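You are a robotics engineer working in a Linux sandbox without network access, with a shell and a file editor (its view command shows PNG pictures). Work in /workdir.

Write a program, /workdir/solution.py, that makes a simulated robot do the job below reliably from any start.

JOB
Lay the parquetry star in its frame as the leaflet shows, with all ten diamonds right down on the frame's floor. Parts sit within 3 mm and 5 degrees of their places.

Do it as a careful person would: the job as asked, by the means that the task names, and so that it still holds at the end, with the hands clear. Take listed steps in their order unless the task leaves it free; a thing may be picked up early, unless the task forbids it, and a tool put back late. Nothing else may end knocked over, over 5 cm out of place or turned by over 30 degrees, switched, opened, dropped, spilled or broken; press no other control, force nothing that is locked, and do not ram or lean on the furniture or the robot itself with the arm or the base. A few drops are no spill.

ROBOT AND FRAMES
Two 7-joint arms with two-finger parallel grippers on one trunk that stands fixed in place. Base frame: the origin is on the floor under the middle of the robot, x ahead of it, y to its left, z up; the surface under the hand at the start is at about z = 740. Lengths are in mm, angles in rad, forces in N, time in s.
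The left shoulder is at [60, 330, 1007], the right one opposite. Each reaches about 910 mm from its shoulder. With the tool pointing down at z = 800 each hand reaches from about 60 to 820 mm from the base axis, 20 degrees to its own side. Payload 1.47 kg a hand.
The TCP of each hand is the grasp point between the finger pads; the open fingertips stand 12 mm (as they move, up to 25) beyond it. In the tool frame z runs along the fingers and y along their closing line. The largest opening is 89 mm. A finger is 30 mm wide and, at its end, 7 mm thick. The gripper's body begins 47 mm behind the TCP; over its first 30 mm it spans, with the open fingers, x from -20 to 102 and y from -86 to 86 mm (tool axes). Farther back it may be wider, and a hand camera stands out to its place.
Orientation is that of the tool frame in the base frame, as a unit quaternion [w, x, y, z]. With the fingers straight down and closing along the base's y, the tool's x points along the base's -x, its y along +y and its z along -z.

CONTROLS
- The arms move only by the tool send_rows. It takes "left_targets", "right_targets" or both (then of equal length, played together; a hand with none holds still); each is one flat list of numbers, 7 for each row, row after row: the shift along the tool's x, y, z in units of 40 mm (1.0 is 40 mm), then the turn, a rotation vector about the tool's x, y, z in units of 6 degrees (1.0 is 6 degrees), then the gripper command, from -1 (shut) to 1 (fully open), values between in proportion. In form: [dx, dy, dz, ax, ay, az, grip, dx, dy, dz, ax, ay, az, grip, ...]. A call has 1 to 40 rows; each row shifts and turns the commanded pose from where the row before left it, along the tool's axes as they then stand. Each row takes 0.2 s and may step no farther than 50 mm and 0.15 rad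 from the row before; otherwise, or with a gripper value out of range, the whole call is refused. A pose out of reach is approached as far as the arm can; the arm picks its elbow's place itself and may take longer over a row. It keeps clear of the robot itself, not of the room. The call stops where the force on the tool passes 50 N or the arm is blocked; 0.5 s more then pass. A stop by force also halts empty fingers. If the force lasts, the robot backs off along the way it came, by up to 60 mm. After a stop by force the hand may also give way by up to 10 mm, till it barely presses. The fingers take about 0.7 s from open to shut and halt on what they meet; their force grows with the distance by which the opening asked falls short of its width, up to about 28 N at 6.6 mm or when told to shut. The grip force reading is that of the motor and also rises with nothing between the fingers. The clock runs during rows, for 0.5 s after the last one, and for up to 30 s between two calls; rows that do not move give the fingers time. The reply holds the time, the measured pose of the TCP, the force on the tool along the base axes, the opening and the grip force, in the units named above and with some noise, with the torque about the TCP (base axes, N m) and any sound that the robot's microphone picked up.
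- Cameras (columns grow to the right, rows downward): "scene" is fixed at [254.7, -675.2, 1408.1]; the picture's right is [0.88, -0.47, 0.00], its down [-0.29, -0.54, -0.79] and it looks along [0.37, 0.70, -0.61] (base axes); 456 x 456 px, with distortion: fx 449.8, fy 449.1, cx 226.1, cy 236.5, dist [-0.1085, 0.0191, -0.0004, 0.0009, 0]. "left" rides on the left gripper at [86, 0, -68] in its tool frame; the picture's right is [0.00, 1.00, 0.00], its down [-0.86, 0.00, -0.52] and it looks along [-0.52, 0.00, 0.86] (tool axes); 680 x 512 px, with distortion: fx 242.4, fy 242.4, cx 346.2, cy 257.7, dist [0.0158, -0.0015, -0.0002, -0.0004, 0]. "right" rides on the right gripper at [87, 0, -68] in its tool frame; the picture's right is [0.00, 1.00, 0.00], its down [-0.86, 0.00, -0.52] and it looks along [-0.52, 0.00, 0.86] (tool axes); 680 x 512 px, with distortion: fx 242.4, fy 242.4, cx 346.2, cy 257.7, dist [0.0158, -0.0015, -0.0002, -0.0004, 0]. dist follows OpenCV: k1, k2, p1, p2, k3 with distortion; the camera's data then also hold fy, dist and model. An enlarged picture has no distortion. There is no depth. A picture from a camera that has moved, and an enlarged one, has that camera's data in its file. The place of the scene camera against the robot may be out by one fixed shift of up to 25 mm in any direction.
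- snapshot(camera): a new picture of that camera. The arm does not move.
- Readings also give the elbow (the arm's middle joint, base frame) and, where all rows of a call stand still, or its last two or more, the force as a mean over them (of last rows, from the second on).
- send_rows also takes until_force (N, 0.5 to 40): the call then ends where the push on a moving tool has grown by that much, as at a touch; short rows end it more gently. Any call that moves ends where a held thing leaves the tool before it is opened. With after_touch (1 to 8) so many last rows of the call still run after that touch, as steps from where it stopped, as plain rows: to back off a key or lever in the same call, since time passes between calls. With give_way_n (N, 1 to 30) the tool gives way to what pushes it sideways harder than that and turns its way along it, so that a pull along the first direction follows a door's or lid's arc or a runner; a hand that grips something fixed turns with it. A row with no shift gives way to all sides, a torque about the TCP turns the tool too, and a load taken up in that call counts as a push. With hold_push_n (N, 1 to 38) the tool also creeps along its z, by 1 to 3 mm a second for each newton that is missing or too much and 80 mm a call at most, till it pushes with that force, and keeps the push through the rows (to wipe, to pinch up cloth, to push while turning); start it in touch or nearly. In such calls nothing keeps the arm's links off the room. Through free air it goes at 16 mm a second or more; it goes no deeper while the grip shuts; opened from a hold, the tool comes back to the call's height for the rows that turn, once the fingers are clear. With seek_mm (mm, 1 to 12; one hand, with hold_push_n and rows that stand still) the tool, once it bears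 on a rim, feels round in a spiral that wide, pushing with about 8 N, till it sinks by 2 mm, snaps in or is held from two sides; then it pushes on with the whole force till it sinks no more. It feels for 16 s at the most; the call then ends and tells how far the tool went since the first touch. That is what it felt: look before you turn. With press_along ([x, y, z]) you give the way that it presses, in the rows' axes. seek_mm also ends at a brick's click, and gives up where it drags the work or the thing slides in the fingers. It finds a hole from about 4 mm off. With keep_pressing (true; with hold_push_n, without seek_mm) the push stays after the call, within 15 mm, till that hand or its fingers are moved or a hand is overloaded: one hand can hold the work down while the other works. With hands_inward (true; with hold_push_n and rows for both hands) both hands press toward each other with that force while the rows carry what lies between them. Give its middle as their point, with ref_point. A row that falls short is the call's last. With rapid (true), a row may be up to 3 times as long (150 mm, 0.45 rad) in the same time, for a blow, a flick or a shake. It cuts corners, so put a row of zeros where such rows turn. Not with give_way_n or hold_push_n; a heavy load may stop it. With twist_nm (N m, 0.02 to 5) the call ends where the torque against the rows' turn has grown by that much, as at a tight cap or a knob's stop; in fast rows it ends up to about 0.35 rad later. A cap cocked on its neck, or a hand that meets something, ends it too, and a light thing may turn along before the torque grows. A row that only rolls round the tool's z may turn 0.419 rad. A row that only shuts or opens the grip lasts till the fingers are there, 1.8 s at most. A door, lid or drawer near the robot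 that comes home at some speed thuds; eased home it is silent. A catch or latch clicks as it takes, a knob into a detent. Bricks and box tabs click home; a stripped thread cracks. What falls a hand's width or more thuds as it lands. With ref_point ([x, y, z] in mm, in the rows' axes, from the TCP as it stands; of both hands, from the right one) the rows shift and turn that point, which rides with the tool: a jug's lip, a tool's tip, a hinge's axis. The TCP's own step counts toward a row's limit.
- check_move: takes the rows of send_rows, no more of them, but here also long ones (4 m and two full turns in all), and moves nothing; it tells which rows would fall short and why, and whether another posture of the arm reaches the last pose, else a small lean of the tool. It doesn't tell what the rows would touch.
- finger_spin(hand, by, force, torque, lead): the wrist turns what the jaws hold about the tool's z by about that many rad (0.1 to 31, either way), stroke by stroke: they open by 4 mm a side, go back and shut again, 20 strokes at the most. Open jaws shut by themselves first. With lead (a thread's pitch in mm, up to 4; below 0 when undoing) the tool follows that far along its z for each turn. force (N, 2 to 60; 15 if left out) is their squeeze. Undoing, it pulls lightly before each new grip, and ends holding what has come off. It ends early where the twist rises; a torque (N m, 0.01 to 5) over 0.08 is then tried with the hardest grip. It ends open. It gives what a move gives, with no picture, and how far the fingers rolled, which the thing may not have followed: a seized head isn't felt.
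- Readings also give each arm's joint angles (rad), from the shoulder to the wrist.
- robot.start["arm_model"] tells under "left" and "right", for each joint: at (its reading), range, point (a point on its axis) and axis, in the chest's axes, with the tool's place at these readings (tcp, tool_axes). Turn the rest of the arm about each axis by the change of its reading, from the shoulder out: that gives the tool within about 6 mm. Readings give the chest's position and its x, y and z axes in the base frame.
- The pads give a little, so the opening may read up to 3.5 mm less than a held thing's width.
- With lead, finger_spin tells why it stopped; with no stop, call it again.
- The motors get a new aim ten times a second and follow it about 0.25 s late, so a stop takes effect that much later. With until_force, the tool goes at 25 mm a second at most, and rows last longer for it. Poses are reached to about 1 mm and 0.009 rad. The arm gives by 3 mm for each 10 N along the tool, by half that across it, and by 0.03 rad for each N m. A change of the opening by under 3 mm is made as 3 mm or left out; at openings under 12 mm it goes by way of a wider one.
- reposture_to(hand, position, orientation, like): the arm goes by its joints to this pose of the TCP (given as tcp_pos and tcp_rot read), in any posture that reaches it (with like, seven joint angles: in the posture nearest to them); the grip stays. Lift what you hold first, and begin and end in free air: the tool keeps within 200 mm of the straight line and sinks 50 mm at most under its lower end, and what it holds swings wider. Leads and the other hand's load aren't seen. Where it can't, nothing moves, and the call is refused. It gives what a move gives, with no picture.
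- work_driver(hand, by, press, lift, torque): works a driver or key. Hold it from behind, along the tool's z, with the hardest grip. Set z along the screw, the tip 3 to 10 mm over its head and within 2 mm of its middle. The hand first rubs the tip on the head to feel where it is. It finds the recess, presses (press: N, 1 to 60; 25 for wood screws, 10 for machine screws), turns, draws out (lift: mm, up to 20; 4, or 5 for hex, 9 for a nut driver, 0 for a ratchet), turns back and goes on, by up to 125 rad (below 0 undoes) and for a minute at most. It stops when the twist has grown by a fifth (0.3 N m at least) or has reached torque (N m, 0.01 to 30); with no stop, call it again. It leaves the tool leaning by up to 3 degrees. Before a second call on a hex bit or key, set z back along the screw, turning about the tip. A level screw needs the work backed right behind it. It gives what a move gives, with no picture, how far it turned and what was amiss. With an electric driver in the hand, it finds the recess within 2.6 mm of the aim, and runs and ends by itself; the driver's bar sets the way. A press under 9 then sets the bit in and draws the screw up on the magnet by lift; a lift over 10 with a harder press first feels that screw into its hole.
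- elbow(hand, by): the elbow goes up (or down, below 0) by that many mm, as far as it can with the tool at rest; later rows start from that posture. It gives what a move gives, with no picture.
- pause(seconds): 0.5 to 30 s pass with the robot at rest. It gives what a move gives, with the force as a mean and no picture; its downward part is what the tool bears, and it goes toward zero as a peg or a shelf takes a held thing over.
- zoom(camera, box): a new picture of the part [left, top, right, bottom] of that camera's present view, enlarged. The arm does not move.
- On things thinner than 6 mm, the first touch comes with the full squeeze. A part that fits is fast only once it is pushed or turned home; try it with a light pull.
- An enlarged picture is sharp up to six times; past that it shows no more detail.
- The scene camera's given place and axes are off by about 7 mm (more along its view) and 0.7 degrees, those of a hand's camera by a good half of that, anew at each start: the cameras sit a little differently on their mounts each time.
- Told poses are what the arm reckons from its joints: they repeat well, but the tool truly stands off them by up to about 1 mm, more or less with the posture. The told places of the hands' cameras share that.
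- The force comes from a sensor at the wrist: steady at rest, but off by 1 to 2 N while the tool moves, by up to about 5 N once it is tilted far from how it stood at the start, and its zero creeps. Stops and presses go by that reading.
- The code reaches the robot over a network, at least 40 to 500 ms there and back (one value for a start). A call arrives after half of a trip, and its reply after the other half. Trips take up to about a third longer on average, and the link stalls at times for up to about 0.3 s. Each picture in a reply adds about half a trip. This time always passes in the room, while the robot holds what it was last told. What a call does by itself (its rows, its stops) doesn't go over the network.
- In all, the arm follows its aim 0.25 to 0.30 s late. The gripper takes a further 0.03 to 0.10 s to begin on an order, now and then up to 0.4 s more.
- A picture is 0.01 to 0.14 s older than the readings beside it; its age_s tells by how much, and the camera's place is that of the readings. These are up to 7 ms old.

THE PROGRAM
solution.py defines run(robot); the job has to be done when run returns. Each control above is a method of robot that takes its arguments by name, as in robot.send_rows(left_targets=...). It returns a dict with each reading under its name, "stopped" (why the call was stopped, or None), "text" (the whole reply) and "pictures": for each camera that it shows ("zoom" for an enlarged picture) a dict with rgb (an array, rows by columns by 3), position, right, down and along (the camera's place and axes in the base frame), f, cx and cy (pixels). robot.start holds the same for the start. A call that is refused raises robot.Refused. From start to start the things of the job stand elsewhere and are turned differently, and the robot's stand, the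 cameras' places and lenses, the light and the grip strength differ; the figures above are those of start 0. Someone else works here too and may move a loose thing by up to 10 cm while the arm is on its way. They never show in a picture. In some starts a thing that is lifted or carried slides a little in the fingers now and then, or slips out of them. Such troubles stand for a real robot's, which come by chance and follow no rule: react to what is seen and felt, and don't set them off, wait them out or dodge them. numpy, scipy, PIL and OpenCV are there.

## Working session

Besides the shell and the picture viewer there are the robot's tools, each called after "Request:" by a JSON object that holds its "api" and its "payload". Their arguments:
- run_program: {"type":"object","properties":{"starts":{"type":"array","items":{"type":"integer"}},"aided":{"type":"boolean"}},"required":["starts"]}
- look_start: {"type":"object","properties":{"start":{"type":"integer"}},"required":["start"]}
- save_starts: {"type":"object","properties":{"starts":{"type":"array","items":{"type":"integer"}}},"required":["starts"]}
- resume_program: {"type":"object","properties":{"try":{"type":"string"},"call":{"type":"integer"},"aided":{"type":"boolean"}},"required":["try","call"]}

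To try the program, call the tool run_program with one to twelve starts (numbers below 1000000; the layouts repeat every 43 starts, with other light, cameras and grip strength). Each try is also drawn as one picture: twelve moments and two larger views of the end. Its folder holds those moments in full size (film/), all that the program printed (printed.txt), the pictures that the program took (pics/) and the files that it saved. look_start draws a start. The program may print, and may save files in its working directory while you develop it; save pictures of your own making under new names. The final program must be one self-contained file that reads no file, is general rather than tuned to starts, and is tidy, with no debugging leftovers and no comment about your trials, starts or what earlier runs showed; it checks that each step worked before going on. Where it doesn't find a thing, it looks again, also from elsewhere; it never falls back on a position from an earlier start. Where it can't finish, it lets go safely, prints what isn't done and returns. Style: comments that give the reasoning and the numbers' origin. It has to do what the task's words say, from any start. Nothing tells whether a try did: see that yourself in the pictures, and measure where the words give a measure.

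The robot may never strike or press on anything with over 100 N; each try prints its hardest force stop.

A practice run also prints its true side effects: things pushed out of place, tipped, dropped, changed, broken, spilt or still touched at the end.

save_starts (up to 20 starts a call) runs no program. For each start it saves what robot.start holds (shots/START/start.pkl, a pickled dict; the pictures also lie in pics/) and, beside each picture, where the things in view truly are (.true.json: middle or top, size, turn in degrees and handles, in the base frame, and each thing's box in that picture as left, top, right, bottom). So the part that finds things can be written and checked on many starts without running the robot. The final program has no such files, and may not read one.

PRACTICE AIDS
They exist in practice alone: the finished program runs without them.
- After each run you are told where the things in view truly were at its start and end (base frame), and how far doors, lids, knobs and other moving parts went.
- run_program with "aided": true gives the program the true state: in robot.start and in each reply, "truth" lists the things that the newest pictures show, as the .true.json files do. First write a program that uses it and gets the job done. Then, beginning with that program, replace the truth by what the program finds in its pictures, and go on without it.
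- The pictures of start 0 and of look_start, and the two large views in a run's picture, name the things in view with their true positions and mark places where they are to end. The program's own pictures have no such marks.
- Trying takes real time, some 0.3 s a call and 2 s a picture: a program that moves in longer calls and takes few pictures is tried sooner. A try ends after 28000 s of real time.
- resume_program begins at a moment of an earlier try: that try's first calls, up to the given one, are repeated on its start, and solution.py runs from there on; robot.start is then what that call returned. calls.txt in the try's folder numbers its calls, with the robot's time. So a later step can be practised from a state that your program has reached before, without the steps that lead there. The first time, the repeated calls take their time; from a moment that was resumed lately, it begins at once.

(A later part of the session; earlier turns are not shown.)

```bash
cd /workdir; cat > solution.py <<'EOF'
import numpy as np
from PIL import Image
def run(robot):
    for i,box in enumerate([[225,60,405,240],[240,75,320,155],[300,100,380,180],[230,125,310,205],[290,150,370,230],[190,205,300,315]]):
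        r=robot.zoom(camera='scene',box=box)
        p=r['pictures']['zoom']
        print({k:v for k,v in p.items() if k!='rgb'},p['rgb'].shape, r.keys())
    print(r['text'])
    r=robot.zoom(camera='right',box=[330,210,480,330])
    p=r['pictures']['zoom']
    print({k:v for k,v in p.items() if k!='rgb'},p['rgb'].shape, r.keys())
    r=robot.snapshot(camera='right')
    print(r['text'], r.keys())
    r=robot.pause(seconds=0.5)
    print(r['text'], r.keys())
EOF
python3 - <<'EOF'
import json,glob,numpy as np
for s in range(46):
    T={}
    for c in ['scene','left','right']:
        for t in json.load(open(f'/workdir/shots/{s}/pics/000_{c}.true.json'))['things']:
            T[(t['name'],tuple(t['centre']))]=t
    f=[t for t in T.values() if 'frame' in t['name']]
    b=[t for t in T.values() if 'broad' in t['name']]
    sl=[t for t in T.values() if 'slim' in t['name']]
    o=set(t['name'] for t in T.values() if not any(k in t['name'] for k in ['frame','diamond']))
    print(s,[(t['centre'],t['size'],t['yaw'],t['foot_top_z']) for t in f],len(b),len(sl),set(tuple(t['size']) for t in b+sl))
    print('    B',[(int(t['centre'][0]),int(t['centre'][1]),int(t['yaw'])) for t in b],'S',[(int(t['centre'][0]),int(t['centre'][1]),int(t['yaw'])) for t in sl])
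EOF
```

```text
0 [([635.0, -50.0, 752.0], [196.0, 206.0, 18.0], -90.0, [743.0, 761.0])] 5 5 {(30.0, 93.0, 20.0), (58.0, 80.0, 20.0)}
    B [(572, 134, -81), (592, 276, -98), (674, 171, -87), (770, 130, -99), (732, 287, -86)] S [(489, -195, -101), (549, -254, -88), (602, -327, -67), (707, -243, -83), (750, -364, -75)]
1 [] 5 5 {(30.0, 93.0, 20.0), (58.0, 80.0, 20.0)}
    B [(501, 167, -71), (541, 307, -77), (618, 218, -85), (725, 177, -99), (679, 325, -86)] S [(485, -160, -91), (402, -285, -172), (562, -265, -49), (677, -182, -96), (701, -250, -79)]
2 [([585.0, -50.0, 752.0], [196.0, 206.0, 18.0], -90.0, [743.0, 761.0])] 5 5 {(30.0, 93.0, 20.0), (58.0, 80.0, 20.0)}
    B [(473, 123, -83), (424, 231, -121), (581, 147, -105), (712, 133, -100), (683, 259, -114)] S [(495, -235, -83), (502, -320, -108), (625, -278, -86), (685, -224, -104), (682, -369, -102)]
3 [] 5 5 {(30.0, 93.0, 20.0), (58.0, 80.0, 20.0)}
    B [(529, 231, -75), (589, 370, -84), (662, 280, -68), (773, 217, -97), (703, 381, -63)] S [(594, -123, -95), (618, -267, -76), (657, -181, -87), (738, -112, -104), (742, -236, -98)]
4 [] 5 5 {(30.0, 93.0, 20.0), (58.0, 80.0, 20.0)}
    B [(461, 122, -82), (664, 328, 175), (662, 217, -87), (778, 176, -106), (763, 308, -99)] S [(536, -190, -107), (643, -323, -80), (663, -167, -88), (770, -180, -99), (738, -253, -82)]
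5 [([585.0, 0.0, 752.0], [196.0, 206.0, 18.0], -90.0, [743.0, 761.0])] 5 5 {(30.0, 93.0, 20.0), (58.0, 80.0, 20.0)}
    B [(510, 183, -89), (492, 294, -99), (620, 223, -90), (720, 180, -99), (720, 268, -89)] S [(469, -157, -92), (437, -321, -43), (654, -232, -89), (691, -149, -87), (677, -287, 100)]
6 [([635.0, 50.0, 752.0], [196.0, 206.0, 18.0], -90.0, [743.0, 761.0])] 5 5 {(30.0, 93.0, 20.0), (58.0, 80.0, 20.0)}
    B [(522, 244, -92), (525, 344, -102), (648, 330, -64), (715, 231, -91), (770, 341, -92)] S [(563, -151, -70), (633, -257, -115), (738, -178, -86), (755, -99, -74), (770, -225, -83)]
7 [([635.0, -50.0, 752.0], [196.0, 206.0, 18.0], -90.0, [743.0, 761.0])] 5 5 {(30.0, 93.0, 20.0), (58.0, 80.0, 20.0)}
    B [(558, 127, -78), (569, 245, -104), (663, 154, -81), (770, 130, -99), (720, 255, -99)] S [(571, -216, -69), (516, -327, 168), (633, -291, -89), (705, -222, -108), (749, -368, 54)]
8 [([585.0, -50.0, 752.0], [196.0, 206.0, 18.0], -90.0, [743.0, 761.0])] 5 5 {(30.0, 93.0, 20.0), (58.0, 80.0, 20.0)}
    B [(491, 132, -82), (461, 226, -71), (617, 161, -85), (718, 140, -96), (642, 286, -99)] S [(511, -240, -87), (452, -340, -108), (625, -278, -86), (679, -220, -99), (682, -384, -85)]
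9 [([585.0, 50.0, 752.0], [196.0, 206.0, 18.0], -90.0, [743.0, 761.0])] 5 5 {(30.0, 93.0, 20.0), (58.0, 80.0, 20.0)}
    B [(522, 224, -85), (385, 239, -47), (598, 323, -71), (715, 224, -98), (720, 342, -95)] S [(394, -79, -56), (564, -244, 94), (531, -159, -105), (724, -138, -29), (681, -270, -79)]
10 [([635.0, 100.0, 752.0], [196.0, 206.0, 18.0], -90.0, [743.0, 761.0])] 5 5 {(30.0, 93.0, 20.0), (58.0, 80.0, 20.0)}
    B [(568, 281, -89), (467, 289, -89), (671, 338, -99), (772, 275, -96), (688, 451, -70)] S [(504, -87, -57), (651, -218, -105), (661, -96, -106), (770, -80, -99), (767, -196, -82)]
11 [([635.0, 0.0, 752.0], [196.0, 206.0, 18.0], -90.0, [743.0, 761.0])] 5 5 {(30.0, 93.0, 20.0), (58.0, 80.0, 20.0)}
    B [(527, 184, -93), (496, 271, -109), (662, 204, -91), (779, 180, -103), (658, 322, -92)] S [(530, -186, -83), (654, -315, -110), (642, -249, -87), (656, -187, -107), (767, -287, -86)]
12 [([585.0, 0.0, 752.0], [196.0, 206.0, 18.0], -90.0, [743.0, 761.0])] 5 5 {(30.0, 93.0, 20.0), (58.0, 80.0, 20.0)}
    B [(454, 161, -50), (548, 313, -82), (623, 202, -85), (720, 180, -99), (670, 303, -88)] S [(441, -157, -120), (439, -272, -146), (572, -190, -115), (688, -194, -120), (714, -322, -96)]
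13 [([585.0, 0.0, 752.0], [196.0, 206.0, 18.0], -90.0, [743.0, 761.0])] 5 5 {(30.0, 93.0, 20.0), (58.0, 80.0, 20.0)}
    B [(506, 172, -82), (466, 303, -105), (594, 281, -102), (712, 168, 171), (715, 286, -107)] S [(506, -183, -87), (393, -165, -55), (489, -259, -116), (642, -195, -112), (711, -331, -86)]
14 [([585.0, 50.0, 752.0], [196.0, 206.0, 18.0], -90.0, [743.0, 761.0])] 5 5 {(30.0, 93.0, 20.0), (58.0, 80.0, 20.0)}
    B [(456, 212, -66), (494, 331, -83), (600, 276, -82), (716, 236, -96), (627, 364, -84)] S [(500, -134, -59), (530, -237, 10), (625, -178, -86), (671, -107, -101), (681, -257, -75)]
15 [([635.0, 50.0, 752.0], [196.0, 206.0, 18.0], -90.0, [743.0, 761.0])] 5 5 {(30.0, 93.0, 20.0), (58.0, 80.0, 20.0)}
    B [(577, 221, -89), (508, 312, -85), (622, 309, -72), (779, 223, -98), (771, 322, -77)] S [(488, -95, -113), (475, -215, -171), (656, -176, -91), (743, -106, -93), (669, -282, -92)]
16 [([635.0, 100.0, 752.0], [196.0, 206.0, 18.0], -90.0, [743.0, 761.0])] 5 5 {(30.0, 93.0, 20.0), (58.0, 80.0, 20.0)}
    B [(578, 268, -77), (570, 387, -90), (668, 362, -90), (752, 271, -105), (770, 375, -83)] S [(616, -81, -85), (640, -214, -99), (662, -147, -76), (734, -56, -85), (770, -158, -81)]
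17 [([585.0, 0.0, 752.0], [196.0, 206.0, 18.0], -90.0, [743.0, 761.0])] 5 5 {(30.0, 93.0, 20.0), (58.0, 80.0, 20.0)}
    B [(520, 181, -87), (440, 291, -70), (576, 280, -86), (716, 178, -94), (688, 285, -107)] S [(524, -163, -85), (445, -248, -122), (617, -268, -88), (715, -183, -105), (715, -293, 27)]
18 [([585.0, 50.0, 752.0], [196.0, 206.0, 18.0], -90.0, [743.0, 761.0])] 5 5 {(30.0, 93.0, 20.0), (58.0, 80.0, 20.0)}
    B [(530, 230, -82), (398, 304, 131), (598, 326, -108), (692, 234, -89), (718, 357, -82)] S [(438, -130, -45), (582, -261, 97), (616, -117, -85), (720, -130, -99), (705, -228, -85)]
19 [([635.0, -50.0, 752.0], [196.0, 206.0, 18.0], -90.0, [743.0, 761.0])] 5 5 {(30.0, 93.0, 20.0), (58.0, 80.0, 20.0)}
    B [(499, 140, -91), (541, 260, -116), (613, 134, -91), (746, 135, -88), (720, 274, -97)] S [(611, -228, -97), (499, -310, -112), (632, -309, -89), (757, -264, -94), (709, -382, -82)]
20 [([635.0, -50.0, 752.0], [196.0, 206.0, 18.0], -90.0, [743.0, 761.0])] 5 5 {(30.0, 93.0, 20.0), (58.0, 80.0, 20.0)}
    B [(485, 119, -79), (641, 274, -103), (641, 176, -102), (761, 128, -96), (751, 233, -57)] S [(550, -239, -83), (529, -360, -71), (646, -318, -85), (759, -261, -85), (733, -375, -99)]
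21 [([585.0, -50.0, 752.0], [196.0, 206.0, 18.0], -90.0, [743.0, 761.0])] 5 5 {(30.0, 93.0, 20.0), (58.0, 80.0, 20.0)}
    B [(503, 132, -74), (561, 279, -92), (615, 139, -96), (723, 134, -96), (671, 277, -99)] S [(552, -213, -93), (440, -300, 55), (576, -327, -97), (699, -244, -98), (690, -364, -80)]
22 [([585.0, -50.0, 752.0], [196.0, 206.0, 18.0], -90.0, [743.0, 761.0])] 5 5 {(30.0, 93.0, 20.0), (58.0, 80.0, 20.0)}
    B [(469, 130, -59), (504, 276, 153), (610, 159, -51), (719, 142, -97), (633, 282, -107)] S [(522, -231, -96), (564, -370, -133), (610, -280, -92), (702, -209, -68), (707, -351, -81)]
23 [([585.0, 0.0, 752.0], [196.0, 206.0, 18.0], -90.0, [743.0, 761.0])] 5 5 {(30.0, 93.0, 20.0), (58.0, 80.0, 20.0)}
    B [(508, 173, -80), (494, 260, -83), (617, 202, -68), (725, 169, -106), (639, 314, -81)] S [(514, -170, -74), (411, -260, -134), (577, -253, -98), (654, -183, -79), (703, -257, -110)]
24 [([585.0, 0.0, 752.0], [196.0, 206.0, 18.0], -90.0, [743.0, 761.0])] 5 5 {(30.0, 93.0, 20.0), (58.0, 80.0, 20.0)}
    B [(500, 186, -75), (500, 311, -116), (611, 197, -88), (720, 177, -104), (618, 330, -84)] S [(457, -201, -77), (440, -292, -130), (597, -167, -73), (603, -262, -113), (718, -316, 62)]
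25 [([585.0, 0.0, 752.0], [196.0, 206.0, 18.0], -90.0, [743.0, 761.0])] 5 5 {(30.0, 93.0, 20.0), (58.0, 80.0, 20.0)}
    B [(512, 183, -95), (417, 273, -104), (620, 211, -88), (724, 187, -98), (711, 313, -73)] S [(435, -175, -53), (601, -325, -113), (590, -226, -85), (703, -158, -87), (714, -235, -89)]
26 [] 5 5 {(30.0, 93.0, 20.0), (58.0, 80.0, 20.0)}
    B [(510, 183, -82), (461, 285, -63), (603, 265, -84), (698, 182, -98), (718, 274, -92)] S [(495, -182, -60), (402, -266, -98), (568, -279, -69), (660, -195, -114), (698, -316, -89)]
27 [([635.0, 50.0, 752.0], [196.0, 206.0, 18.0], -90.0, [743.0, 761.0])] 5 5 {(30.0, 93.0, 20.0), (58.0, 80.0, 20.0)}
    B [(488, 228, -93), (573, 372, -118), (650, 228, -85), (755, 218, -96), (686, 379, -96)] S [(525, -125, -80), (553, -219, -78), (643, -139, -112), (761, -162, -96), (670, -250, -97)]
28 [([635.0, 0.0, 752.0], [196.0, 206.0, 18.0], -90.0, [743.0, 761.0])] 5 5 {(30.0, 93.0, 20.0), (58.0, 80.0, 20.0)}
    B [(506, 168, -58), (493, 294, -129), (657, 264, -86), (687, 184, -94), (770, 296, -87)] S [(508, -184, -106), (531, -258, -95), (663, -263, -82), (763, -179, -110), (747, -324, -82)]
29 [([585.0, 50.0, 752.0], [196.0, 206.0, 18.0], -90.0, [743.0, 761.0])] 5 5 {(30.0, 93.0, 20.0), (58.0, 80.0, 20.0)}
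    B [(517, 221, -81), (517, 371, -73), (625, 234, -90), (720, 230, -99), (654, 386, -56)] S [(502, -134, -61), (429, -214, -82), (615, -147, -100), (720, -130, -99), (694, -249, -51)]
30 [([585.0, 100.0, 752.0], [196.0, 206.0, 18.0], -90.0, [743.0, 761.0])] 5 5 {(30.0, 93.0, 20.0), (58.0, 80.0, 20.0)}
    B [(512, 275, -80), (433, 388, -102), (611, 375, -61), (700, 275, -104), (721, 421, -79)] S [(498, -106, -75), (505, -182, -95), (611, -104, -15), (717, -104, -104), (703, -188, -70)]
31 [([585.0, 0.0, 752.0], [196.0, 206.0, 18.0], -90.0, [743.0, 761.0])] 5 5 {(30.0, 93.0, 20.0), (58.0, 80.0, 20.0)}
    B [(498, 195, -94), (529, 303, -87), (613, 201, -100), (717, 194, -92), (661, 289, -94)] S [(503, -203, -74), (608, -291, -117), (625, -228, -86), (676, -161, -81), (720, -275, -83)]
32 [([585.0, 0.0, 752.0], [196.0, 206.0, 18.0], -90.0, [743.0, 761.0])] 5 5 {(30.0, 93.0, 20.0), (58.0, 80.0, 20.0)}
    B [(422, 159, -91), (512, 319, -64), (605, 179, -87), (720, 165, -103), (709, 305, -180)] S [(500, -212, -94), (606, -327, -93), (615, -169, -90), (721, -173, -99), (695, -258, -66)]
33 [] 5 5 {(30.0, 93.0, 20.0), (58.0, 80.0, 20.0)}
    B [(523, 90, -91), (600, 227, -86), (626, 140, -91), (728, 80, -108), (725, 168, -90)] S [(397, -157, -77), (508, -405, -122), (600, -318, -76), (715, -272, -103), (705, -364, 153)]
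34 [([585.0, 0.0, 752.0], [196.0, 206.0, 18.0], -90.0, [743.0, 761.0])] 5 5 {(30.0, 93.0, 20.0), (58.0, 80.0, 20.0)}
    B [(425, 172, -70), (463, 301, -91), (620, 236, -99), (720, 180, -99), (631, 326, -105)] S [(501, -202, -65), (588, -312, -106), (615, -225, -92), (712, -175, -92), (715, -308, -70)]
35 [([585.0, 50.0, 752.0], [196.0, 206.0, 18.0], -90.0, [743.0, 761.0])] 5 5 {(30.0, 93.0, 20.0), (58.0, 80.0, 20.0)}
    B [(474, 219, -160), (496, 347, -58), (610, 328, -112), (677, 225, -110), (716, 319, -89)] S [(492, -116, -77), (514, -227, -82), (625, -178, -86), (670, -124, -94), (664, -239, -64)]
36 [([635.0, 50.0, 752.0], [196.0, 206.0, 18.0], -90.0, [743.0, 761.0])] 5 5 {(30.0, 93.0, 20.0), (58.0, 80.0, 20.0)}
    B [(536, 220, -76), (660, 374, -84), (662, 268, -82), (762, 232, -89), (777, 310, -91)] S [(621, -113, -72), (489, -116, -90), (567, -216, -118), (746, -132, -65), (695, -247, -65)]
37 [([585.0, 0.0, 752.0], [196.0, 206.0, 18.0], -90.0, [743.0, 761.0])] 5 5 {(30.0, 93.0, 20.0), (58.0, 80.0, 20.0)}
    B [(514, 181, -84), (446, 262, -86), (603, 265, -91), (676, 188, -87), (715, 331, -97)] S [(477, -181, -62), (579, -306, -83), (608, -191, -72), (720, -180, -99), (708, -284, -58)]
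38 [([585.0, 50.0, 752.0], [196.0, 206.0, 18.0], -90.0, [743.0, 761.0])] 5 5 {(30.0, 93.0, 20.0), (58.0, 80.0, 20.0)}
    B [(446, 219, -48), (523, 342, -89), (613, 244, 6), (705, 242, -82), (719, 360, -95)] S [(554, -126, -86), (520, -252, -115), (601, -183, -85), (718, -154, -94), (675, -266, -67)]
39 [([585.0, -100.0, 752.0], [196.0, 206.0, 18.0], -90.0, [743.0, 761.0])] 5 5 {(30.0, 93.0, 20.0), (58.0, 80.0, 20.0)}
    B [(513, 71, -75), (455, 161, -80), (611, 164, -74), (723, 88, -101), (721, 201, -80)] S [(455, -281, -92), (493, -400, -64), (601, -288, -48), (710, -264, -90), (685, -371, -83)]
40 [] 5 5 {(30.0, 93.0, 20.0), (58.0, 80.0, 20.0)}
    B [(523, 219, -76), (540, 353, -94), (656, 263, -97), (762, 234, -85), (734, 347, -94)] S [(565, -145, -77), (554, -250, -86), (689, -179, -88), (749, -125, -81), (749, -244, -81)]
41 [([585.0, 0.0, 752.0], [196.0, 206.0, 18.0], -90.0, [743.0, 761.0])] 5 5 {(30.0, 93.0, 20.0), (58.0, 80.0, 20.0)}
    B [(426, 169, -76), (449, 283, -10), (579, 186, -56), (713, 177, -101), (650, 306, -107)] S [(466, -177, -102), (534, -293, -116), (601, -187, -86), (720, -180, -99), (663, -304, -116)]
42 [] 5 5 {(30.0, 93.0, 20.0), (58.0, 80.0, 20.0)}
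    B [(549, 137, -100), (624, 265, -112), (675, 178, -86), (771, 132, -97), (745, 263, -68)] S [(567, -233, -98), (635, -327, -85), (685, -275, -90), (766, -220, -109), (672, -390, -87)]
43 [([635.0, -50.0, 752.0], [196.0, 206.0, 18.0], -90.0, [743.0, 761.0])] 5 5 {(30.0, 93.0, 20.0), (58.0, 80.0, 20.0)}
    B [(572, 134, -81), (592, 276, -98), (674, 171, -87), (770, 130, -99), (732, 287, -86)] S [(489, -195, -101), (549, -254, -88), (602, -327, -67), (707, -243, -83), (750, -364, -75)]
44 [] 5 5 {(30.0, 93.0, 20.0), (58.0, 80.0, 20.0)}
    B [(501, 167, -71), (541, 307, -77), (618, 218, -85), (725, 177, -99), (679, 325, -86)] S [(485, -160, -91), (402, -285, -172), (562, -265, -49), (677, -182, -96), (701, -250, -79)]
45 [] 5 5 {(30.0, 93.0, 20.0), (58.0, 80.0, 20.0)}
    B [(473, 123, -83), (424, 231, -121), (581, 147, -105), (712, 133, -100), (683, 259, -114)] S [(495, -235, -83), (502, -320, -108), (625, -278, -86), (685, -224, -104), (682, -369, -102)]
```

Request:
{"api": "run_program", "payload": {"starts": [0]}}

```text
start 0: the program ran to its end; ended at 4 s after 9 calls; force stops 0; side effects: none; picture: runs/006_start0/film.png
truly, at the start (base frame, mm): broad diamond middle [572.0, 134.0, 750.0], turned -81.0 degrees; broad diamond middle [592.0, 276.0, 750.0], turned -98.0 degrees; broad diamond middle [674.0, 171.0, 750.0], turned -87.0 degrees; broad diamond middle [770.0, 130.0, 750.0], turned -99.0 degrees; broad diamond middle [732.0, 287.0, 750.0], turned -86.0 degrees; slim diamond middle [489.0, -195.0, 750.0], turned -101.0 degrees; slim diamond middle [549.0, -254.0, 750.0], turned -88.0 degrees; slim diamond middle [602.0, -327.0, 750.0], turned -67.0 degrees; slim diamond middle [707.0, -243.0, 750.0], turned -83.0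 degrees; slim diamond middle [750.0, -364.0, 750.0], turned -75.0 degrees; brass finial middle [538.0, 490.0, 895.0], turned -180.0 degrees; ten-sided frame middle [635.0, -50.0, 752.0], turned -90.0 degrees; spindle middle [584.0, 490.0, 816.0], turned -180.0 degrees; top rail middle [650.0, 490.0, 868.0], turned 180.0 degrees; drawer front middle [585.0, -465.0, 808.0], turned 0.0 degrees; spindle middle [628.0, 490.0, 816.0], turned 180.0 degrees
truly, at the end (base frame, mm): broad diamond middle [572.0, 134.0, 750.0], turned -81.0 degrees; broad diamond middle [592.0, 276.0, 750.0], turned -98.0 degrees; broad diamond middle [674.0, 171.0, 750.0], turned -87.0 degrees; broad diamond middle [770.0, 130.0, 750.0], turned -99.0 degrees; broad diamond middle [732.0, 287.0, 750.0], turned -86.0 degrees; slim diamond middle [489.0, -195.0, 750.0], turned -101.0 degrees; slim diamond middle [549.0, -254.0, 750.0], turned -88.0 degrees; slim diamond middle [602.0, -327.0, 750.0], turned -67.0 degrees; slim diamond middle [707.0, -243.0, 750.0], turned -83.0 degrees; slim diamond middle [750.0, -364.0, 750.0], turned -75.0 degrees; brass finial middle [538.0, 490.0, 895.0], turned -180.0 degrees; ten-sided frame middle [635.0, -50.0, 752.0], turned -90.0 degrees; spindle middle [584.0, 490.0, 816.0], turned -180.0 degrees; top rail middle [650.0, 490.0, 868.0], turned 180.0 degrees; drawer front middle [585.0, -465.0, 808.0], turned 0.0 degrees; spindle middle [628.0, 490.0, 816.0], turned 180.0 degrees
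 'along': array([ 0.3735,  0.6992, -0.6096]), 'f': 2523.8, 'cx': -20.8, 'cy': 632.8, 'age_s': 0.099} (456, 456, 3) dict_keys(['stopped', 'text', '5.61 times; it has an f, cx and cy of its own', 'pictures'])
{'position': array([ 254.7, -675.2, 1408.1]), 'right': array([ 0.882 , -0.4712,  0.    ]), 'down': array([-0.2872, -0.5377, -0.7927]), 'along': array([ 0.3735,  0.6992, -0.6096]), 'f': 2504.7, 'cx': -356.7, 'cy': 490.5, 'age_s': 0.119} (456, 456, 3) dict_keys(['stopped', 'text', '5.57 times; it has an f, cx and cy of its own', 'pictures'])
{'position': array([ 254.7, -675.2, 1408.1]), 'right': array([ 0.882 , -0.4712,  0.    ]), 'down': array([-0.2872, -0.5377, -0.7927]), 'along': array([ 0.3735,  0.6992, -0.6096]), 'f': 1851.9, 'cx': 149.5, 'cy': 130.1, 'age_s': 0.103} (456, 456, 3) dict_keys(['stopped', 'text', '4.12 times; it has an f, cx and cy of its own', 'pictures'])
4.12 times; it has an f, cx and cy of its own
{'position': array([ 350.4, -153.7, 1133.7]), 'right': array([ 1.5e-03,  1.0e+00, -3.0e-04]), 'down': array([ 0.8535, -0.0011,  0.5211]), 'along': array([ 0.5211, -0.001 , -0.8535]), 'f': 1038.4, 'cx': 89.2, 'cy': 203.9, 'age_s': 0.118} (513, 680, 3) dict_keys(['stopped', 'text', '4.28 times; it has an f, cx and cy of its own', 'pictures'])
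taken dict_keys(['stopped', 'text', 'taken', 'pictures'])
time_s: 3.8
left_tcp_pos: [432.6, 164.9, 1045.4]
left_tcp_rot: [0.0, 0.0, 1.0, 0.0]
left_force: [0.0, 0.0, -0.1]
left_mean force: [-0.03, -0.01, -0.07]
left_moment: [-0.01, 0.0, 0.0]
left_finger_gap: 88.8
left_grip_force: 0.1
left_joint angles: [0.695, -0.251, -0.246, 2.07, -0.063, 1.316, -2.669]
left_elbow: [50.0, 354.9, 1302.9]
right_tcp_pos: [437.3, -152.9, 1066.4]
right_tcp_rot: [0.002, 0.001, 1.0, 0.0]
right_force: [0.0, 0.1, 0.0]
right_mean force: [0.02, 0.01, 0.0]
right_moment: [-0.01, 0.0, 0.0]
right_finger_gap: 88.8
right_grip_force: 0.1
right_joint angles: [1.501, -0.374, -0.887, 1.972, -0.291, 1.415, -2.445]
right_elbow: [94.7, -409.1, 1291.8]
chest position: [-0.0, 0.1, 1007.0]
chest axes: [[1.0, 0.0, 0.0], [0.0, 1.0, 0.0], [0.0, 0.0, 1.0]] dict_keys(['stopped', 'text', 'time_s', 'left_tcp_pos', 'left_tcp_rot', 'left_force', 'left_mean force', 'left_moment', 'left_finger_gap', 'left_grip_force', 'left_joint angles', 'left_elbow', 'right_tcp_pos', 'right_tcp_rot', 'right_force', 'right_mean force', 'right_moment', 'right_finger_gap', 'right_grip_force', 'right_joint angles', 'right_elbow', 'chest position', 'chest axes', 'pictures'])
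```

```bash
cd /workdir; ls -R runs/006_start0; cat runs/006_start0/calls.txt; python3 -c "
from PIL import Image
import glob
fs=sorted(glob.glob('runs/006_start0/pics/*zoom*.png'))
print(fs)
ims=[Image.open(f) for f in fs]
M=Image.new('RGB',(456*3,456*2))
for i,im in enumerate(ims[:6]): M.paste(im,((i%3)*456,(i//3)*456))
M.save('m.png')
"
```

```text
runs/006_start0:
calls.txt
film
film.png
pics
printed.txt
solution.py

runs/006_start0/film:
00_0s.png
01_0s.png
02_0s.png
03_0s.png
04_0s.png
05_0s.png
06_4s.png
07_4s.png
08_4s.png
09_4s.png
10_4s.png
11_4s.png

runs/006_start0/pics:
000_left.json
000_left.png
000_right.json
000_right.png
000_scene.json
000_scene.png
001_zoom.json
001_zoom.png
002_zoom.json
002_zoom.png
003_zoom.json
003_zoom.png
004_zoom.json
004_zoom.png
005_zoom.json
005_zoom.png
006_zoom.json
006_zoom.png
007_zoom.json
007_zoom.png
008_right.json
008_right.png
1 0.2 s zoom
2 0.5 s zoom
3 0.8 s zoom
4 1.1 s zoom
5 1.4 s zoom
6 1.8 s zoom
7 2.1 s zoom
8 2.5 s snapshot
9 3.8 s pause
['runs/006_start0/pics/001_zoom.png', 'runs/006_start0/pics/002_zoom.png', 'runs/006_start0/pics/003_zoom.png', 'runs/006_start0/pics/004_zoom.png', 'runs/006_start0/pics/005_zoom.png', 'runs/006_start0/pics/006_zoom.png', 'runs/006_start0/pics/007_zoom.png']
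```

View /workdir/m.png

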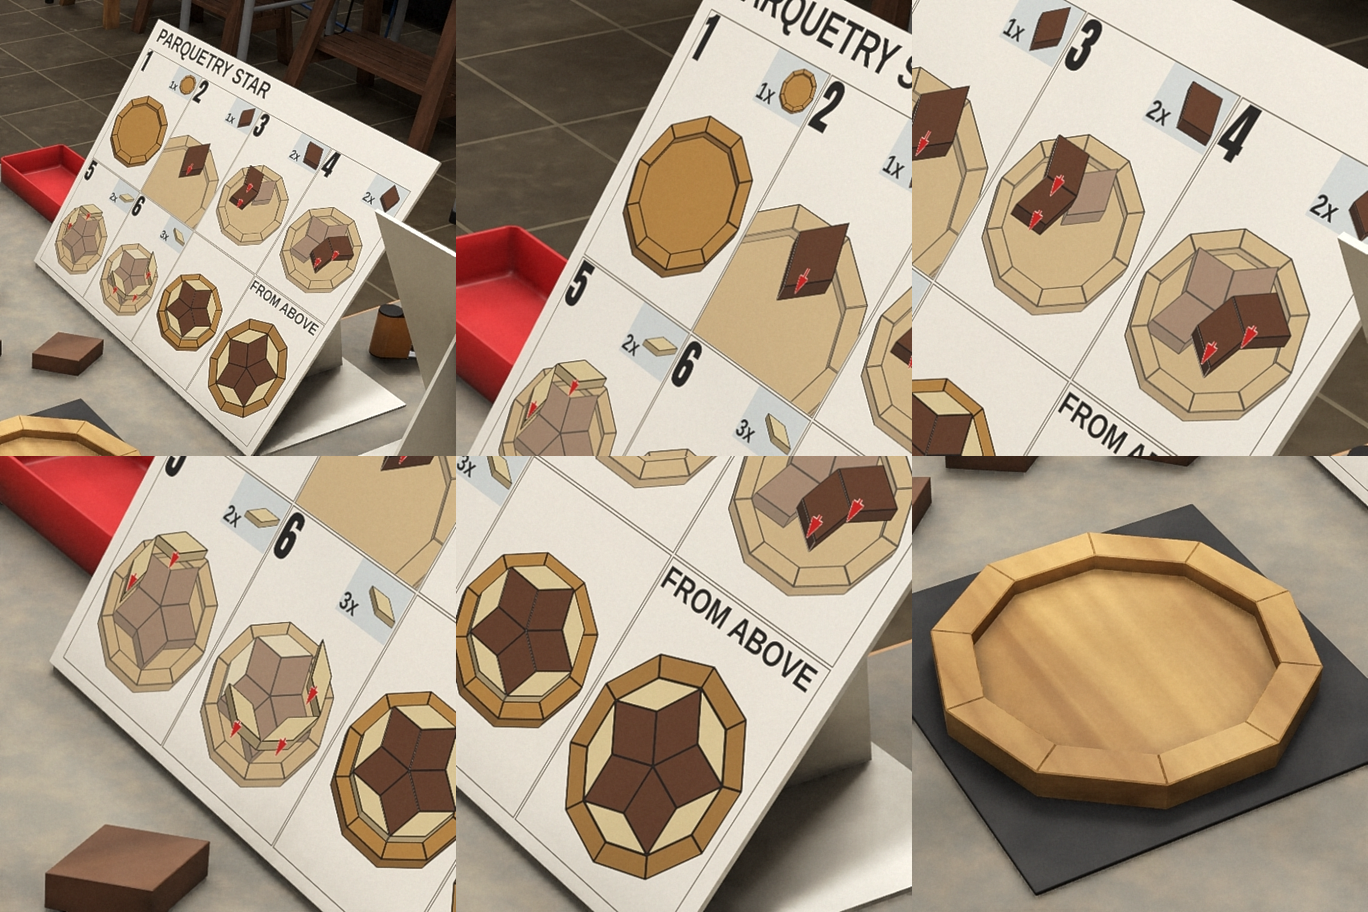

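```bash
cd /workdir; python3 -c "
from PIL import Image
import pickle
M=Image.new('RGB',(300*6,260*4))
for i,s in enumerate(range(0,24)):
    p=pickle.load(open(f'shots/{s}/start.pkl','rb'))['pictures']['scene']['rgb']
    M.paste(Image.fromarray(p).crop((90,40,456,400)).resize((300,260)),((i%6)*300,(i//6)*260))
M.save('m.png')
for s in range(46):
    st=pickle.load(open(f'shots/{s}/start.pkl','rb'))
    P=st['pictures']
    if s%3==0: print(s,st['left_tcp_pos'],st['right_tcp_pos'],st['left_joint angles'][6],st['right_joint angles'][6],P['scene']['position'],P['scene']['f'],P['left']['f'],P['left']['cx'],P['left']['dist'][0],P['right']['f'],P['left']['rgb'].shape,st['chest position'])
"
```

```text
0 [432.6, 164.9, 1045.4] [437.4, -152.9, 1066.4] -2.669 -2.445 [ 254.7 -675.2 1408.1] 449.8 242.4 346.2 0.0158 242.4 (512, 680, 3) [-0.0, 0.1, 1007.0]
3 [549.7, 334.8, 1022.7] [441.3, -138.6, 1039.1] -2.602 -2.482 [ 222.  -805.7 1689.7] 561.5 242.4 346.2 0.0158 242.4 (512, 680, 3) [-0.1, 0.1, 1007.0]
6 [397.0, 238.3, 1049.9] [443.2, -132.9, 1058.0] -2.747 -2.595 [ 198.3  888.1 1724.5] 561.5 242.4 346.2 0.0158 242.4 (512, 680, 3) [-0.1, -0.1, 1007.1]
9 [399.0, 235.5, 1050.0] [455.5, -83.8, 1040.7] -2.356 -2.587 [ 431.6  610.1 1555.9] 432.9 242.4 346.2 0.0158 242.4 (512, 680, 3) [0.0, 0.1, 1007.0]
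12 [431.9, 165.8, 998.4] [442.9, -133.9, 1054.3] -2.672 -2.597 [-132.4 -876.4 1495.9] 561.5 242.4 346.2 0.0158 242.4 (512, 680, 3) [-0.0, -0.1, 1006.9]
15 [465.0, 242.1, 1014.6] [456.1, -79.7, 1004.3] -2.848 -2.58 [ 355.5 -665.2 1448.4] 483.0 242.4 346.2 0.0158 242.4 (512, 680, 3) [0.1, 0.1, 1007.1]
18 [415.7, 293.9, 1013.7] [503.3, -84.6, 1081.8] -2.599 -2.602 [ 395.2  534.9 1619.7] 427.1 242.4 346.2 0.0158 242.4 (512, 680, 3) [-0.1, -0.1, 1007.0]
21 [430.9, 169.4, 1058.4] [425.8, -181.8, 1081.0] -2.674 -2.436 [ 144.5  937.1 1562.7] 561.5 242.4 346.2 0.0158 242.4 (512, 680, 3) [-0.0, -0.1, 1007.0]
24 [428.9, 172.8, 1066.6] [419.4, -196.7, 1050.6] -2.679 -2.416 [ 140.   388.  1618.3] 346.5 242.4 346.2 0.0158 242.4 (512, 680, 3) [0.0, 0.0, 1007.0]
27 [375.6, 270.9, 1090.1] [435.0, -157.1, 1025.9] -2.539 -2.457 [ 310.7  981.2 1681.8] 556.9 242.4 346.2 0.0158 242.4 (512, 680, 3) [0.1, -0.1, 1006.8]
30 [382.9, 259.9, 1087.3] [390.3, -32.7, 1052.1] -2.653 -2.416 [ 323.7  683.2 1551.2] 457.4 242.4 346.2 0.0158 242.4 (512, 680, 3) [-0.0, -0.1, 1007.0]
33 [379.2, 571.9, 1086.1] [466.7, -316.5, 1051.2] 2.501 -2.805 [ -10.2  725.7 1389.1] 398.8 242.4 346.2 0.0158 242.4 (512, 680, 3) [-0.2, 0.1, 1007.1]
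36 [438.3, 269.3, 1046.9] [391.6, -554.8, 1079.0] -2.62 2.459 [ 459.6  712.7 1473.5] 406.6 242.4 346.2 0.0158 242.4 (512, 680, 3) [0.1, 0.1, 1007.1]
39 [378.3, 100.0, 1088.8] [416.4, -201.5, 1081.9] -2.489 -2.433 [ 202.7 -767.3 1376.7] 470.6 242.4 346.2 0.0158 242.4 (512, 680, 3) [-0.1, 0.1, 1007.0]
42 [412.9, 208.7, 1087.5] [351.8, -604.2, 1086.9] -2.721 2.351 [ 458.2  599.8 1501.8] 428.0 242.4 346.2 0.0158 242.4 (512, 680, 3) [0.1, 0.1, 1007.1]
45 [465.1, 210.8, 1011.4] [347.7, -608.7, 1007.5] -2.615 2.386 [ 273.9 1074.9 1292.8] 561.5 242.4 346.2 0.0158 242.4 (512, 680, 3) [0.1, -0.0, 1007.0]
```

View /workdir/m.png

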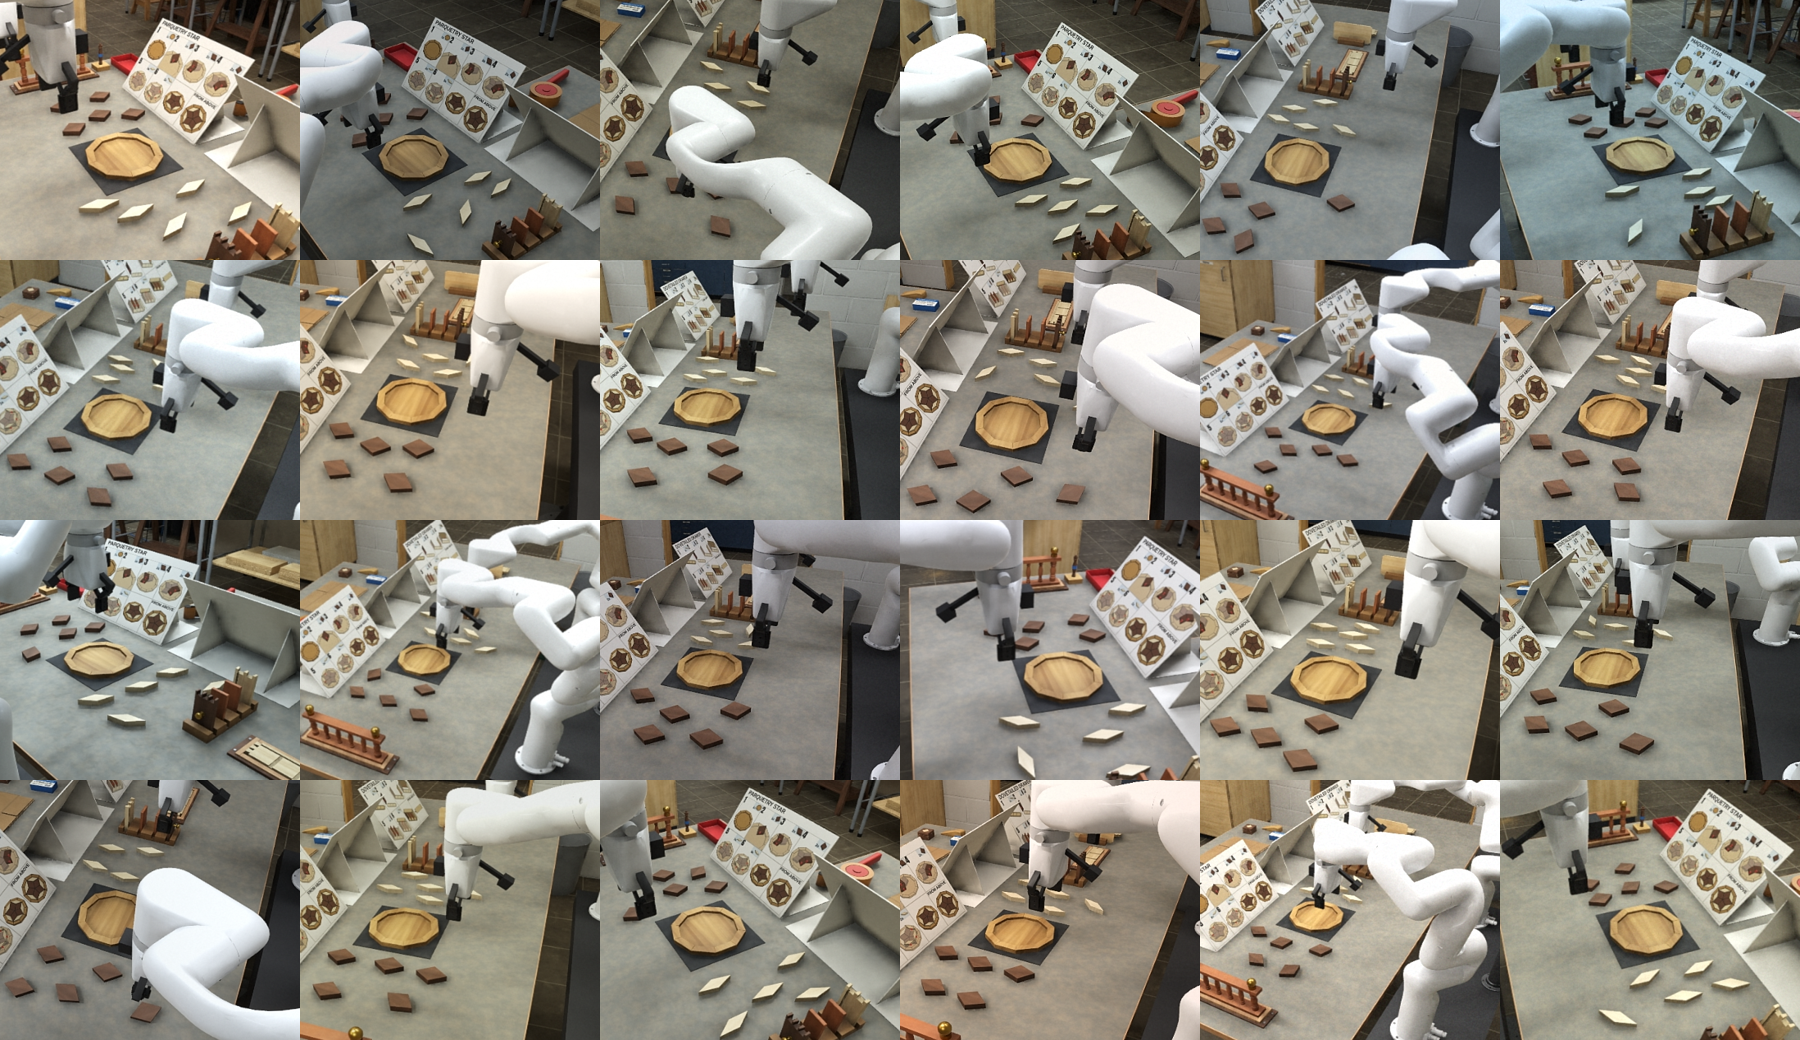

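```bash
mkdir -p /workdir/dev; cd /workdir; cat > dev/lib0.py <<'EOF'
import numpy as np, pickle
from scipy.spatial.transform import Rotation as Rot
def quat2R(q): return Rot.from_quat([q[1],q[2],q[3],q[0]]).as_matrix()
def R2quat(R):
    q=Rot.from_matrix(R).as_quat(); return [float(q[3]),float(q[0]),float(q[1]),float(q[2])]
DOWN=np.diag([-1.,1.,-1.])
def Rz(a): return Rot.from_rotvec([0,0,a]).as_matrix()
def tool(psi,lean=0): return Rz(np.radians(psi))@DOWN@Rot.from_rotvec([0,np.radians(lean),0]).as_matrix()
class Bot:
    def __init__(s,robot):
        s.r=robot; s.last=robot.start; s.grip={'left':1.,'right':1.}; s.log=[]
    def pose(s,h): return np.array(s.last[h+'_tcp_pos']),quat2R(s.last[h+'_tcp_rot'])
    def rows(s,h,p,R,step=40,n=None,tail=0):
        p0,R0=s.pose(h); p=np.array(p,float)
        rv=Rot.from_matrix(R0.T@R).as_rotvec()
        n=n or int(max(1,np.ceil(np.linalg.norm(p-p0)/step),np.ceil(np.linalg.norm(rv)/0.14)))
        out=[];Rc=R0
        for i in range(n):
            out+=list(Rc.T@(p-p0)/n/40)+list(np.degrees(rv/n)/6)+[s.grip[h]]
            Rc=Rc@Rot.from_rotvec(rv/n).as_matrix()
        out+=([0]*6+[s.grip[h]])*tail
        return [float(v) for v in out]
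    def go(s,h,p,R,step=40,n=None,tail=0,**kw):
        r=s.r.send_rows(**{h+'_targets':s.rows(h,p,R,step,n,tail)},**kw); s.last=r
        p1,R1=s.pose(h)
        print(h,'t',r['time_s'],'at',p1,'err',np.round(p1-p,2),np.round(np.degrees(Rot.from_matrix(R1@R.T).as_rotvec()),2),'F',r[h+'_force'],'gap',r[h+'_finger_gap'],r['stopped'],list(r['pictures']),r[h+'_joint angles'])
        return r
    def setgrip(s,h,g,n=4):
        s.grip[h]=g
        r=s.r.send_rows(**{h+'_targets':([0]*6+[g])*n}); s.last=r
        print('grip',g,'t',r['time_s'],r[h+'_finger_gap'],r[h+'_grip_force'],r[h+'_tcp_pos'],r[h+'_force'],list(r['pictures']))
        return r
    def zoom(s,h,box,tag=''):
        r=s.r.zoom(camera=h,box=[int(b) for b in box]); p=r['pictures']['zoom']
        s.log.append(dict(h=h,tag=tag,pic=p,pose=s.pose(h) if h!='scene' else None,gap=s.last.get(h+'_finger_gap')))
        return p
    def save(s): pickle.dump(s.log,open('log.pkl','wb'))
EOF
cat > dev/e1.py <<'EOF'
def run(robot):
    b=Bot(robot); h='left'
    b.go(h,[420,150,830],tool(20))
    print(b.last['text'])
    for i in range(2): b.go(h,[420,150,830],tool(20))
    b.last=robot.pause(seconds=1); print(b.pose(h)[0])
    for d in [0.2,0.4,0.7]:
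        b.go(h,[420+d,150,830],tool(20))
    for g in [1,0.4,0.07,-0.34,-1]:
        b.go(h,[420,150,775],tool(20))
        b.setgrip(h,g,1)
        b.go(h,[420,150,745],tool(20),step=1.5,until_force=3)
        print(b.last['text'][:200].replace('\n',' | '))
        b.last=robot.pause(seconds=0.5); print(b.pose(h)[0], b.last['left_mean force'])
    b.go(h,[420,150,850],tool(20))
    r=robot.check_move(left_targets=b.rows(h,[770,130,775],tool(20),n=3)); print(r)
    r=robot.check_move(left_targets=b.rows(h,[650,300,775],tool(-40),n=3)); print(r)
    r=robot.check_move(left_targets=b.rows(h,[650,300,775],tool(-70),n=3)); print(r)
    r=robot.check_move(left_targets=b.rows(h,[650,300,775],tool(170),n=3)); print(r)
    b.setgrip(h,1,1)
    b.go(h,[700,130,950],tool(10,25))
    b.go(h,[640,100,950],tool(10,-25))
    b.zoom(h,[170,60,510,316])
    b.zoom(h,[200,150,500,400])
    b.save()
EOF
cat dev/lib0.py dev/e1.py > solution.py
```

```text
(no output)
```

Request:
{"api": "run_program", "payload": {"starts": [0]}}

```text
start 0: the program ran to its end; ended at 49 s after 37 calls; force stops 0; side effects: none; picture: runs/007_start0/film.png
truly, at the start (base frame, mm): broad diamond middle [572.0, 134.0, 750.0], turned -81.0 degrees; broad diamond middle [592.0, 276.0, 750.0], turned -98.0 degrees; broad diamond middle [674.0, 171.0, 750.0], turned -87.0 degrees; broad diamond middle [770.0, 130.0, 750.0], turned -99.0 degrees; broad diamond middle [732.0, 287.0, 750.0], turned -86.0 degrees; slim diamond middle [489.0, -195.0, 750.0], turned -101.0 degrees; slim diamond middle [549.0, -254.0, 750.0], turned -88.0 degrees; slim diamond middle [602.0, -327.0, 750.0], turned -67.0 degrees; slim diamond middle [707.0, -243.0, 750.0], turned -83.0 degrees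; slim diamond middle [750.0, -364.0, 750.0], turned -75.0 degrees; brass finial middle [538.0, 490.0, 895.0], turned -180.0 degrees; ten-sided frame middle [635.0, -50.0, 752.0], turned -90.0 degrees; spindle middle [584.0, 490.0, 816.0], turned -180.0 degrees; top rail middle [650.0, 490.0, 868.0], turned 180.0 degrees; drawer front middle [585.0, -465.0, 808.0], turned 0.0 degrees; spindle middle [628.0, 490.0, 816.0], turned 180.0 degrees
truly, at the end (base frame, mm): broad diamond middle [572.0, 134.0, 750.0], turned -81.0 degrees; broad diamond middle [592.0, 276.0, 750.0], turned -98.0 degrees; broad diamond middle [674.0, 171.0, 750.0], turned -87.0 degrees; broad diamond middle [770.0, 130.0, 750.0], turned -99.0 degrees; broad diamond middle [732.0, 287.0, 750.0], turned -86.0 degrees; slim diamond middle [489.0, -195.0, 750.0], turned -101.0 degrees; slim diamond middle [549.0, -254.0, 750.0], turned -88.0 degrees; slim diamond middle [602.0, -327.0, 750.0], turned -67.0 degrees; slim diamond middle [707.0, -243.0, 750.0], turned -83.0 degrees; slim diamond middle [750.0, -364.0, 750.0], turned -75.0 degrees; ten-sided frame middle [635.0, -50.0, 752.0], turned -90.0 degrees; parquetry leaflet middle [933.0, 116.0, 873.0], turned -91.0 degrees; top rail middle [650.0, 490.0, 868.0], turned 180.0 degrees; brass finial middle [538.0, 490.0, 895.0], turned -180.0 degrees; brass finial middle [762.0, 490.0, 895.0], turned -180.0 degrees; spindle middle [628.0, 490.0, 816.0], turned 180.0 degrees
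-0.2, 0.0] []
left t 39.0 at [420.4 149.6 764.4] err [ 0.4 -0.4 19.4] [0.   0.   0.15] F [0.0, -0.3, 0.6] gap 0.0 stopped in row 9 (left hand): the force on the tool changed by as much as was asked; the commanded pose now lies on the row's line, as far along as the tool got [] [0.623, 0.192, -0.152, 2.496, 0.066, 0.456, -2.374]
time_s: 39.0 | left_tcp_pos: [420.4, 149.6, 764.4] | left_tcp_rot: [0.0, -0.175, 0.985, 0.0] | left_force: [0.0, -0.3, 0.6] | left_moment: [-0.01, 0.03, 0.01] | left_finger_gap: 0.0 | left_grip_force: 22.1 | left_j
[420.5 149.7 764.4] [-0.06, -0.19, 0.44]
left t 41.6 at [419.5 150.  849.8] err [-0.5  0.  -0.2] [-0.09 -0.13 -0.3 ] F [-0.2, 0.0, 0.1] gap 0.0 None [] [0.618, -0.04, -0.154, 2.457, -0.009, 0.721, -2.325]
{'stopped': None, 'text': 'left hand would fall short: row 3 (row 3: the arm is stretched; short by 14.0 mm and 0.0 rad; no clear posture reaches the last pose from here; it does with the tool turned by [-0.105, -0.244, 0.0] rad about the base axes)', 'left hand would fall short': 'row 3 (row 3: the arm is stretched; short by 14.0 mm and 0.0 rad; no clear posture reaches the last pose from here; it does with the tool turned by [-0.105, -0.244, 0.0] rad about the base axes)', 'pictures': {}}
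{'stopped': None, 'text': 'left hand would fall short: row 3 (row 3: joint 7 at its end (1 is at the shoulder); short by 6.0 mm and 0.035 rad; another posture of the arm reaches the last pose)', 'left hand would fall short': 'row 3 (row 3: joint 7 at its end (1 is at the shoulder); short by 6.0 mm and 0.035 rad; another posture of the arm reaches the last pose)', 'pictures': {}}
{'stopped': None, 'text': 'left hand would fall short: row 3 (row 3: joint 7 at its end (1 is at the shoulder); short by 76.0 mm and 0.401 rad; another posture of the arm reaches the last pose)', 'left hand would fall short': 'row 3 (row 3: joint 7 at its end (1 is at the shoulder); short by 76.0 mm and 0.401 rad; another posture of the arm reaches the last pose)', 'pictures': {}}
{'stopped': None, 'text': 'every row is in reach', 'every row is in reach': '', 'pictures': {}}
grip 1 t 44.0 88.8 0.0 [419.7, 149.8, 849.7] [-0.2, 0.1, -0.3] []
left t 46.4 at [647.  134.  930.6] err [-53.    4.  -19.4] [ 1.42 -4.6   2.01] F [0.0, -0.2, -0.1] gap 88.8 None [] [0.286, 1.047, -0.101, 0.524, 0.237, 1.894, -2.67]
left t 48.4 at [640.9 100.4 950.7] err [0.9 0.4 0.7] [-0.1   0.07 -0.03] F [0.1, 0.1, 0.0] gap 88.8 None [] [0.759, 0.319, -0.358, 1.84, -0.22, 0.653, -2.377]
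```

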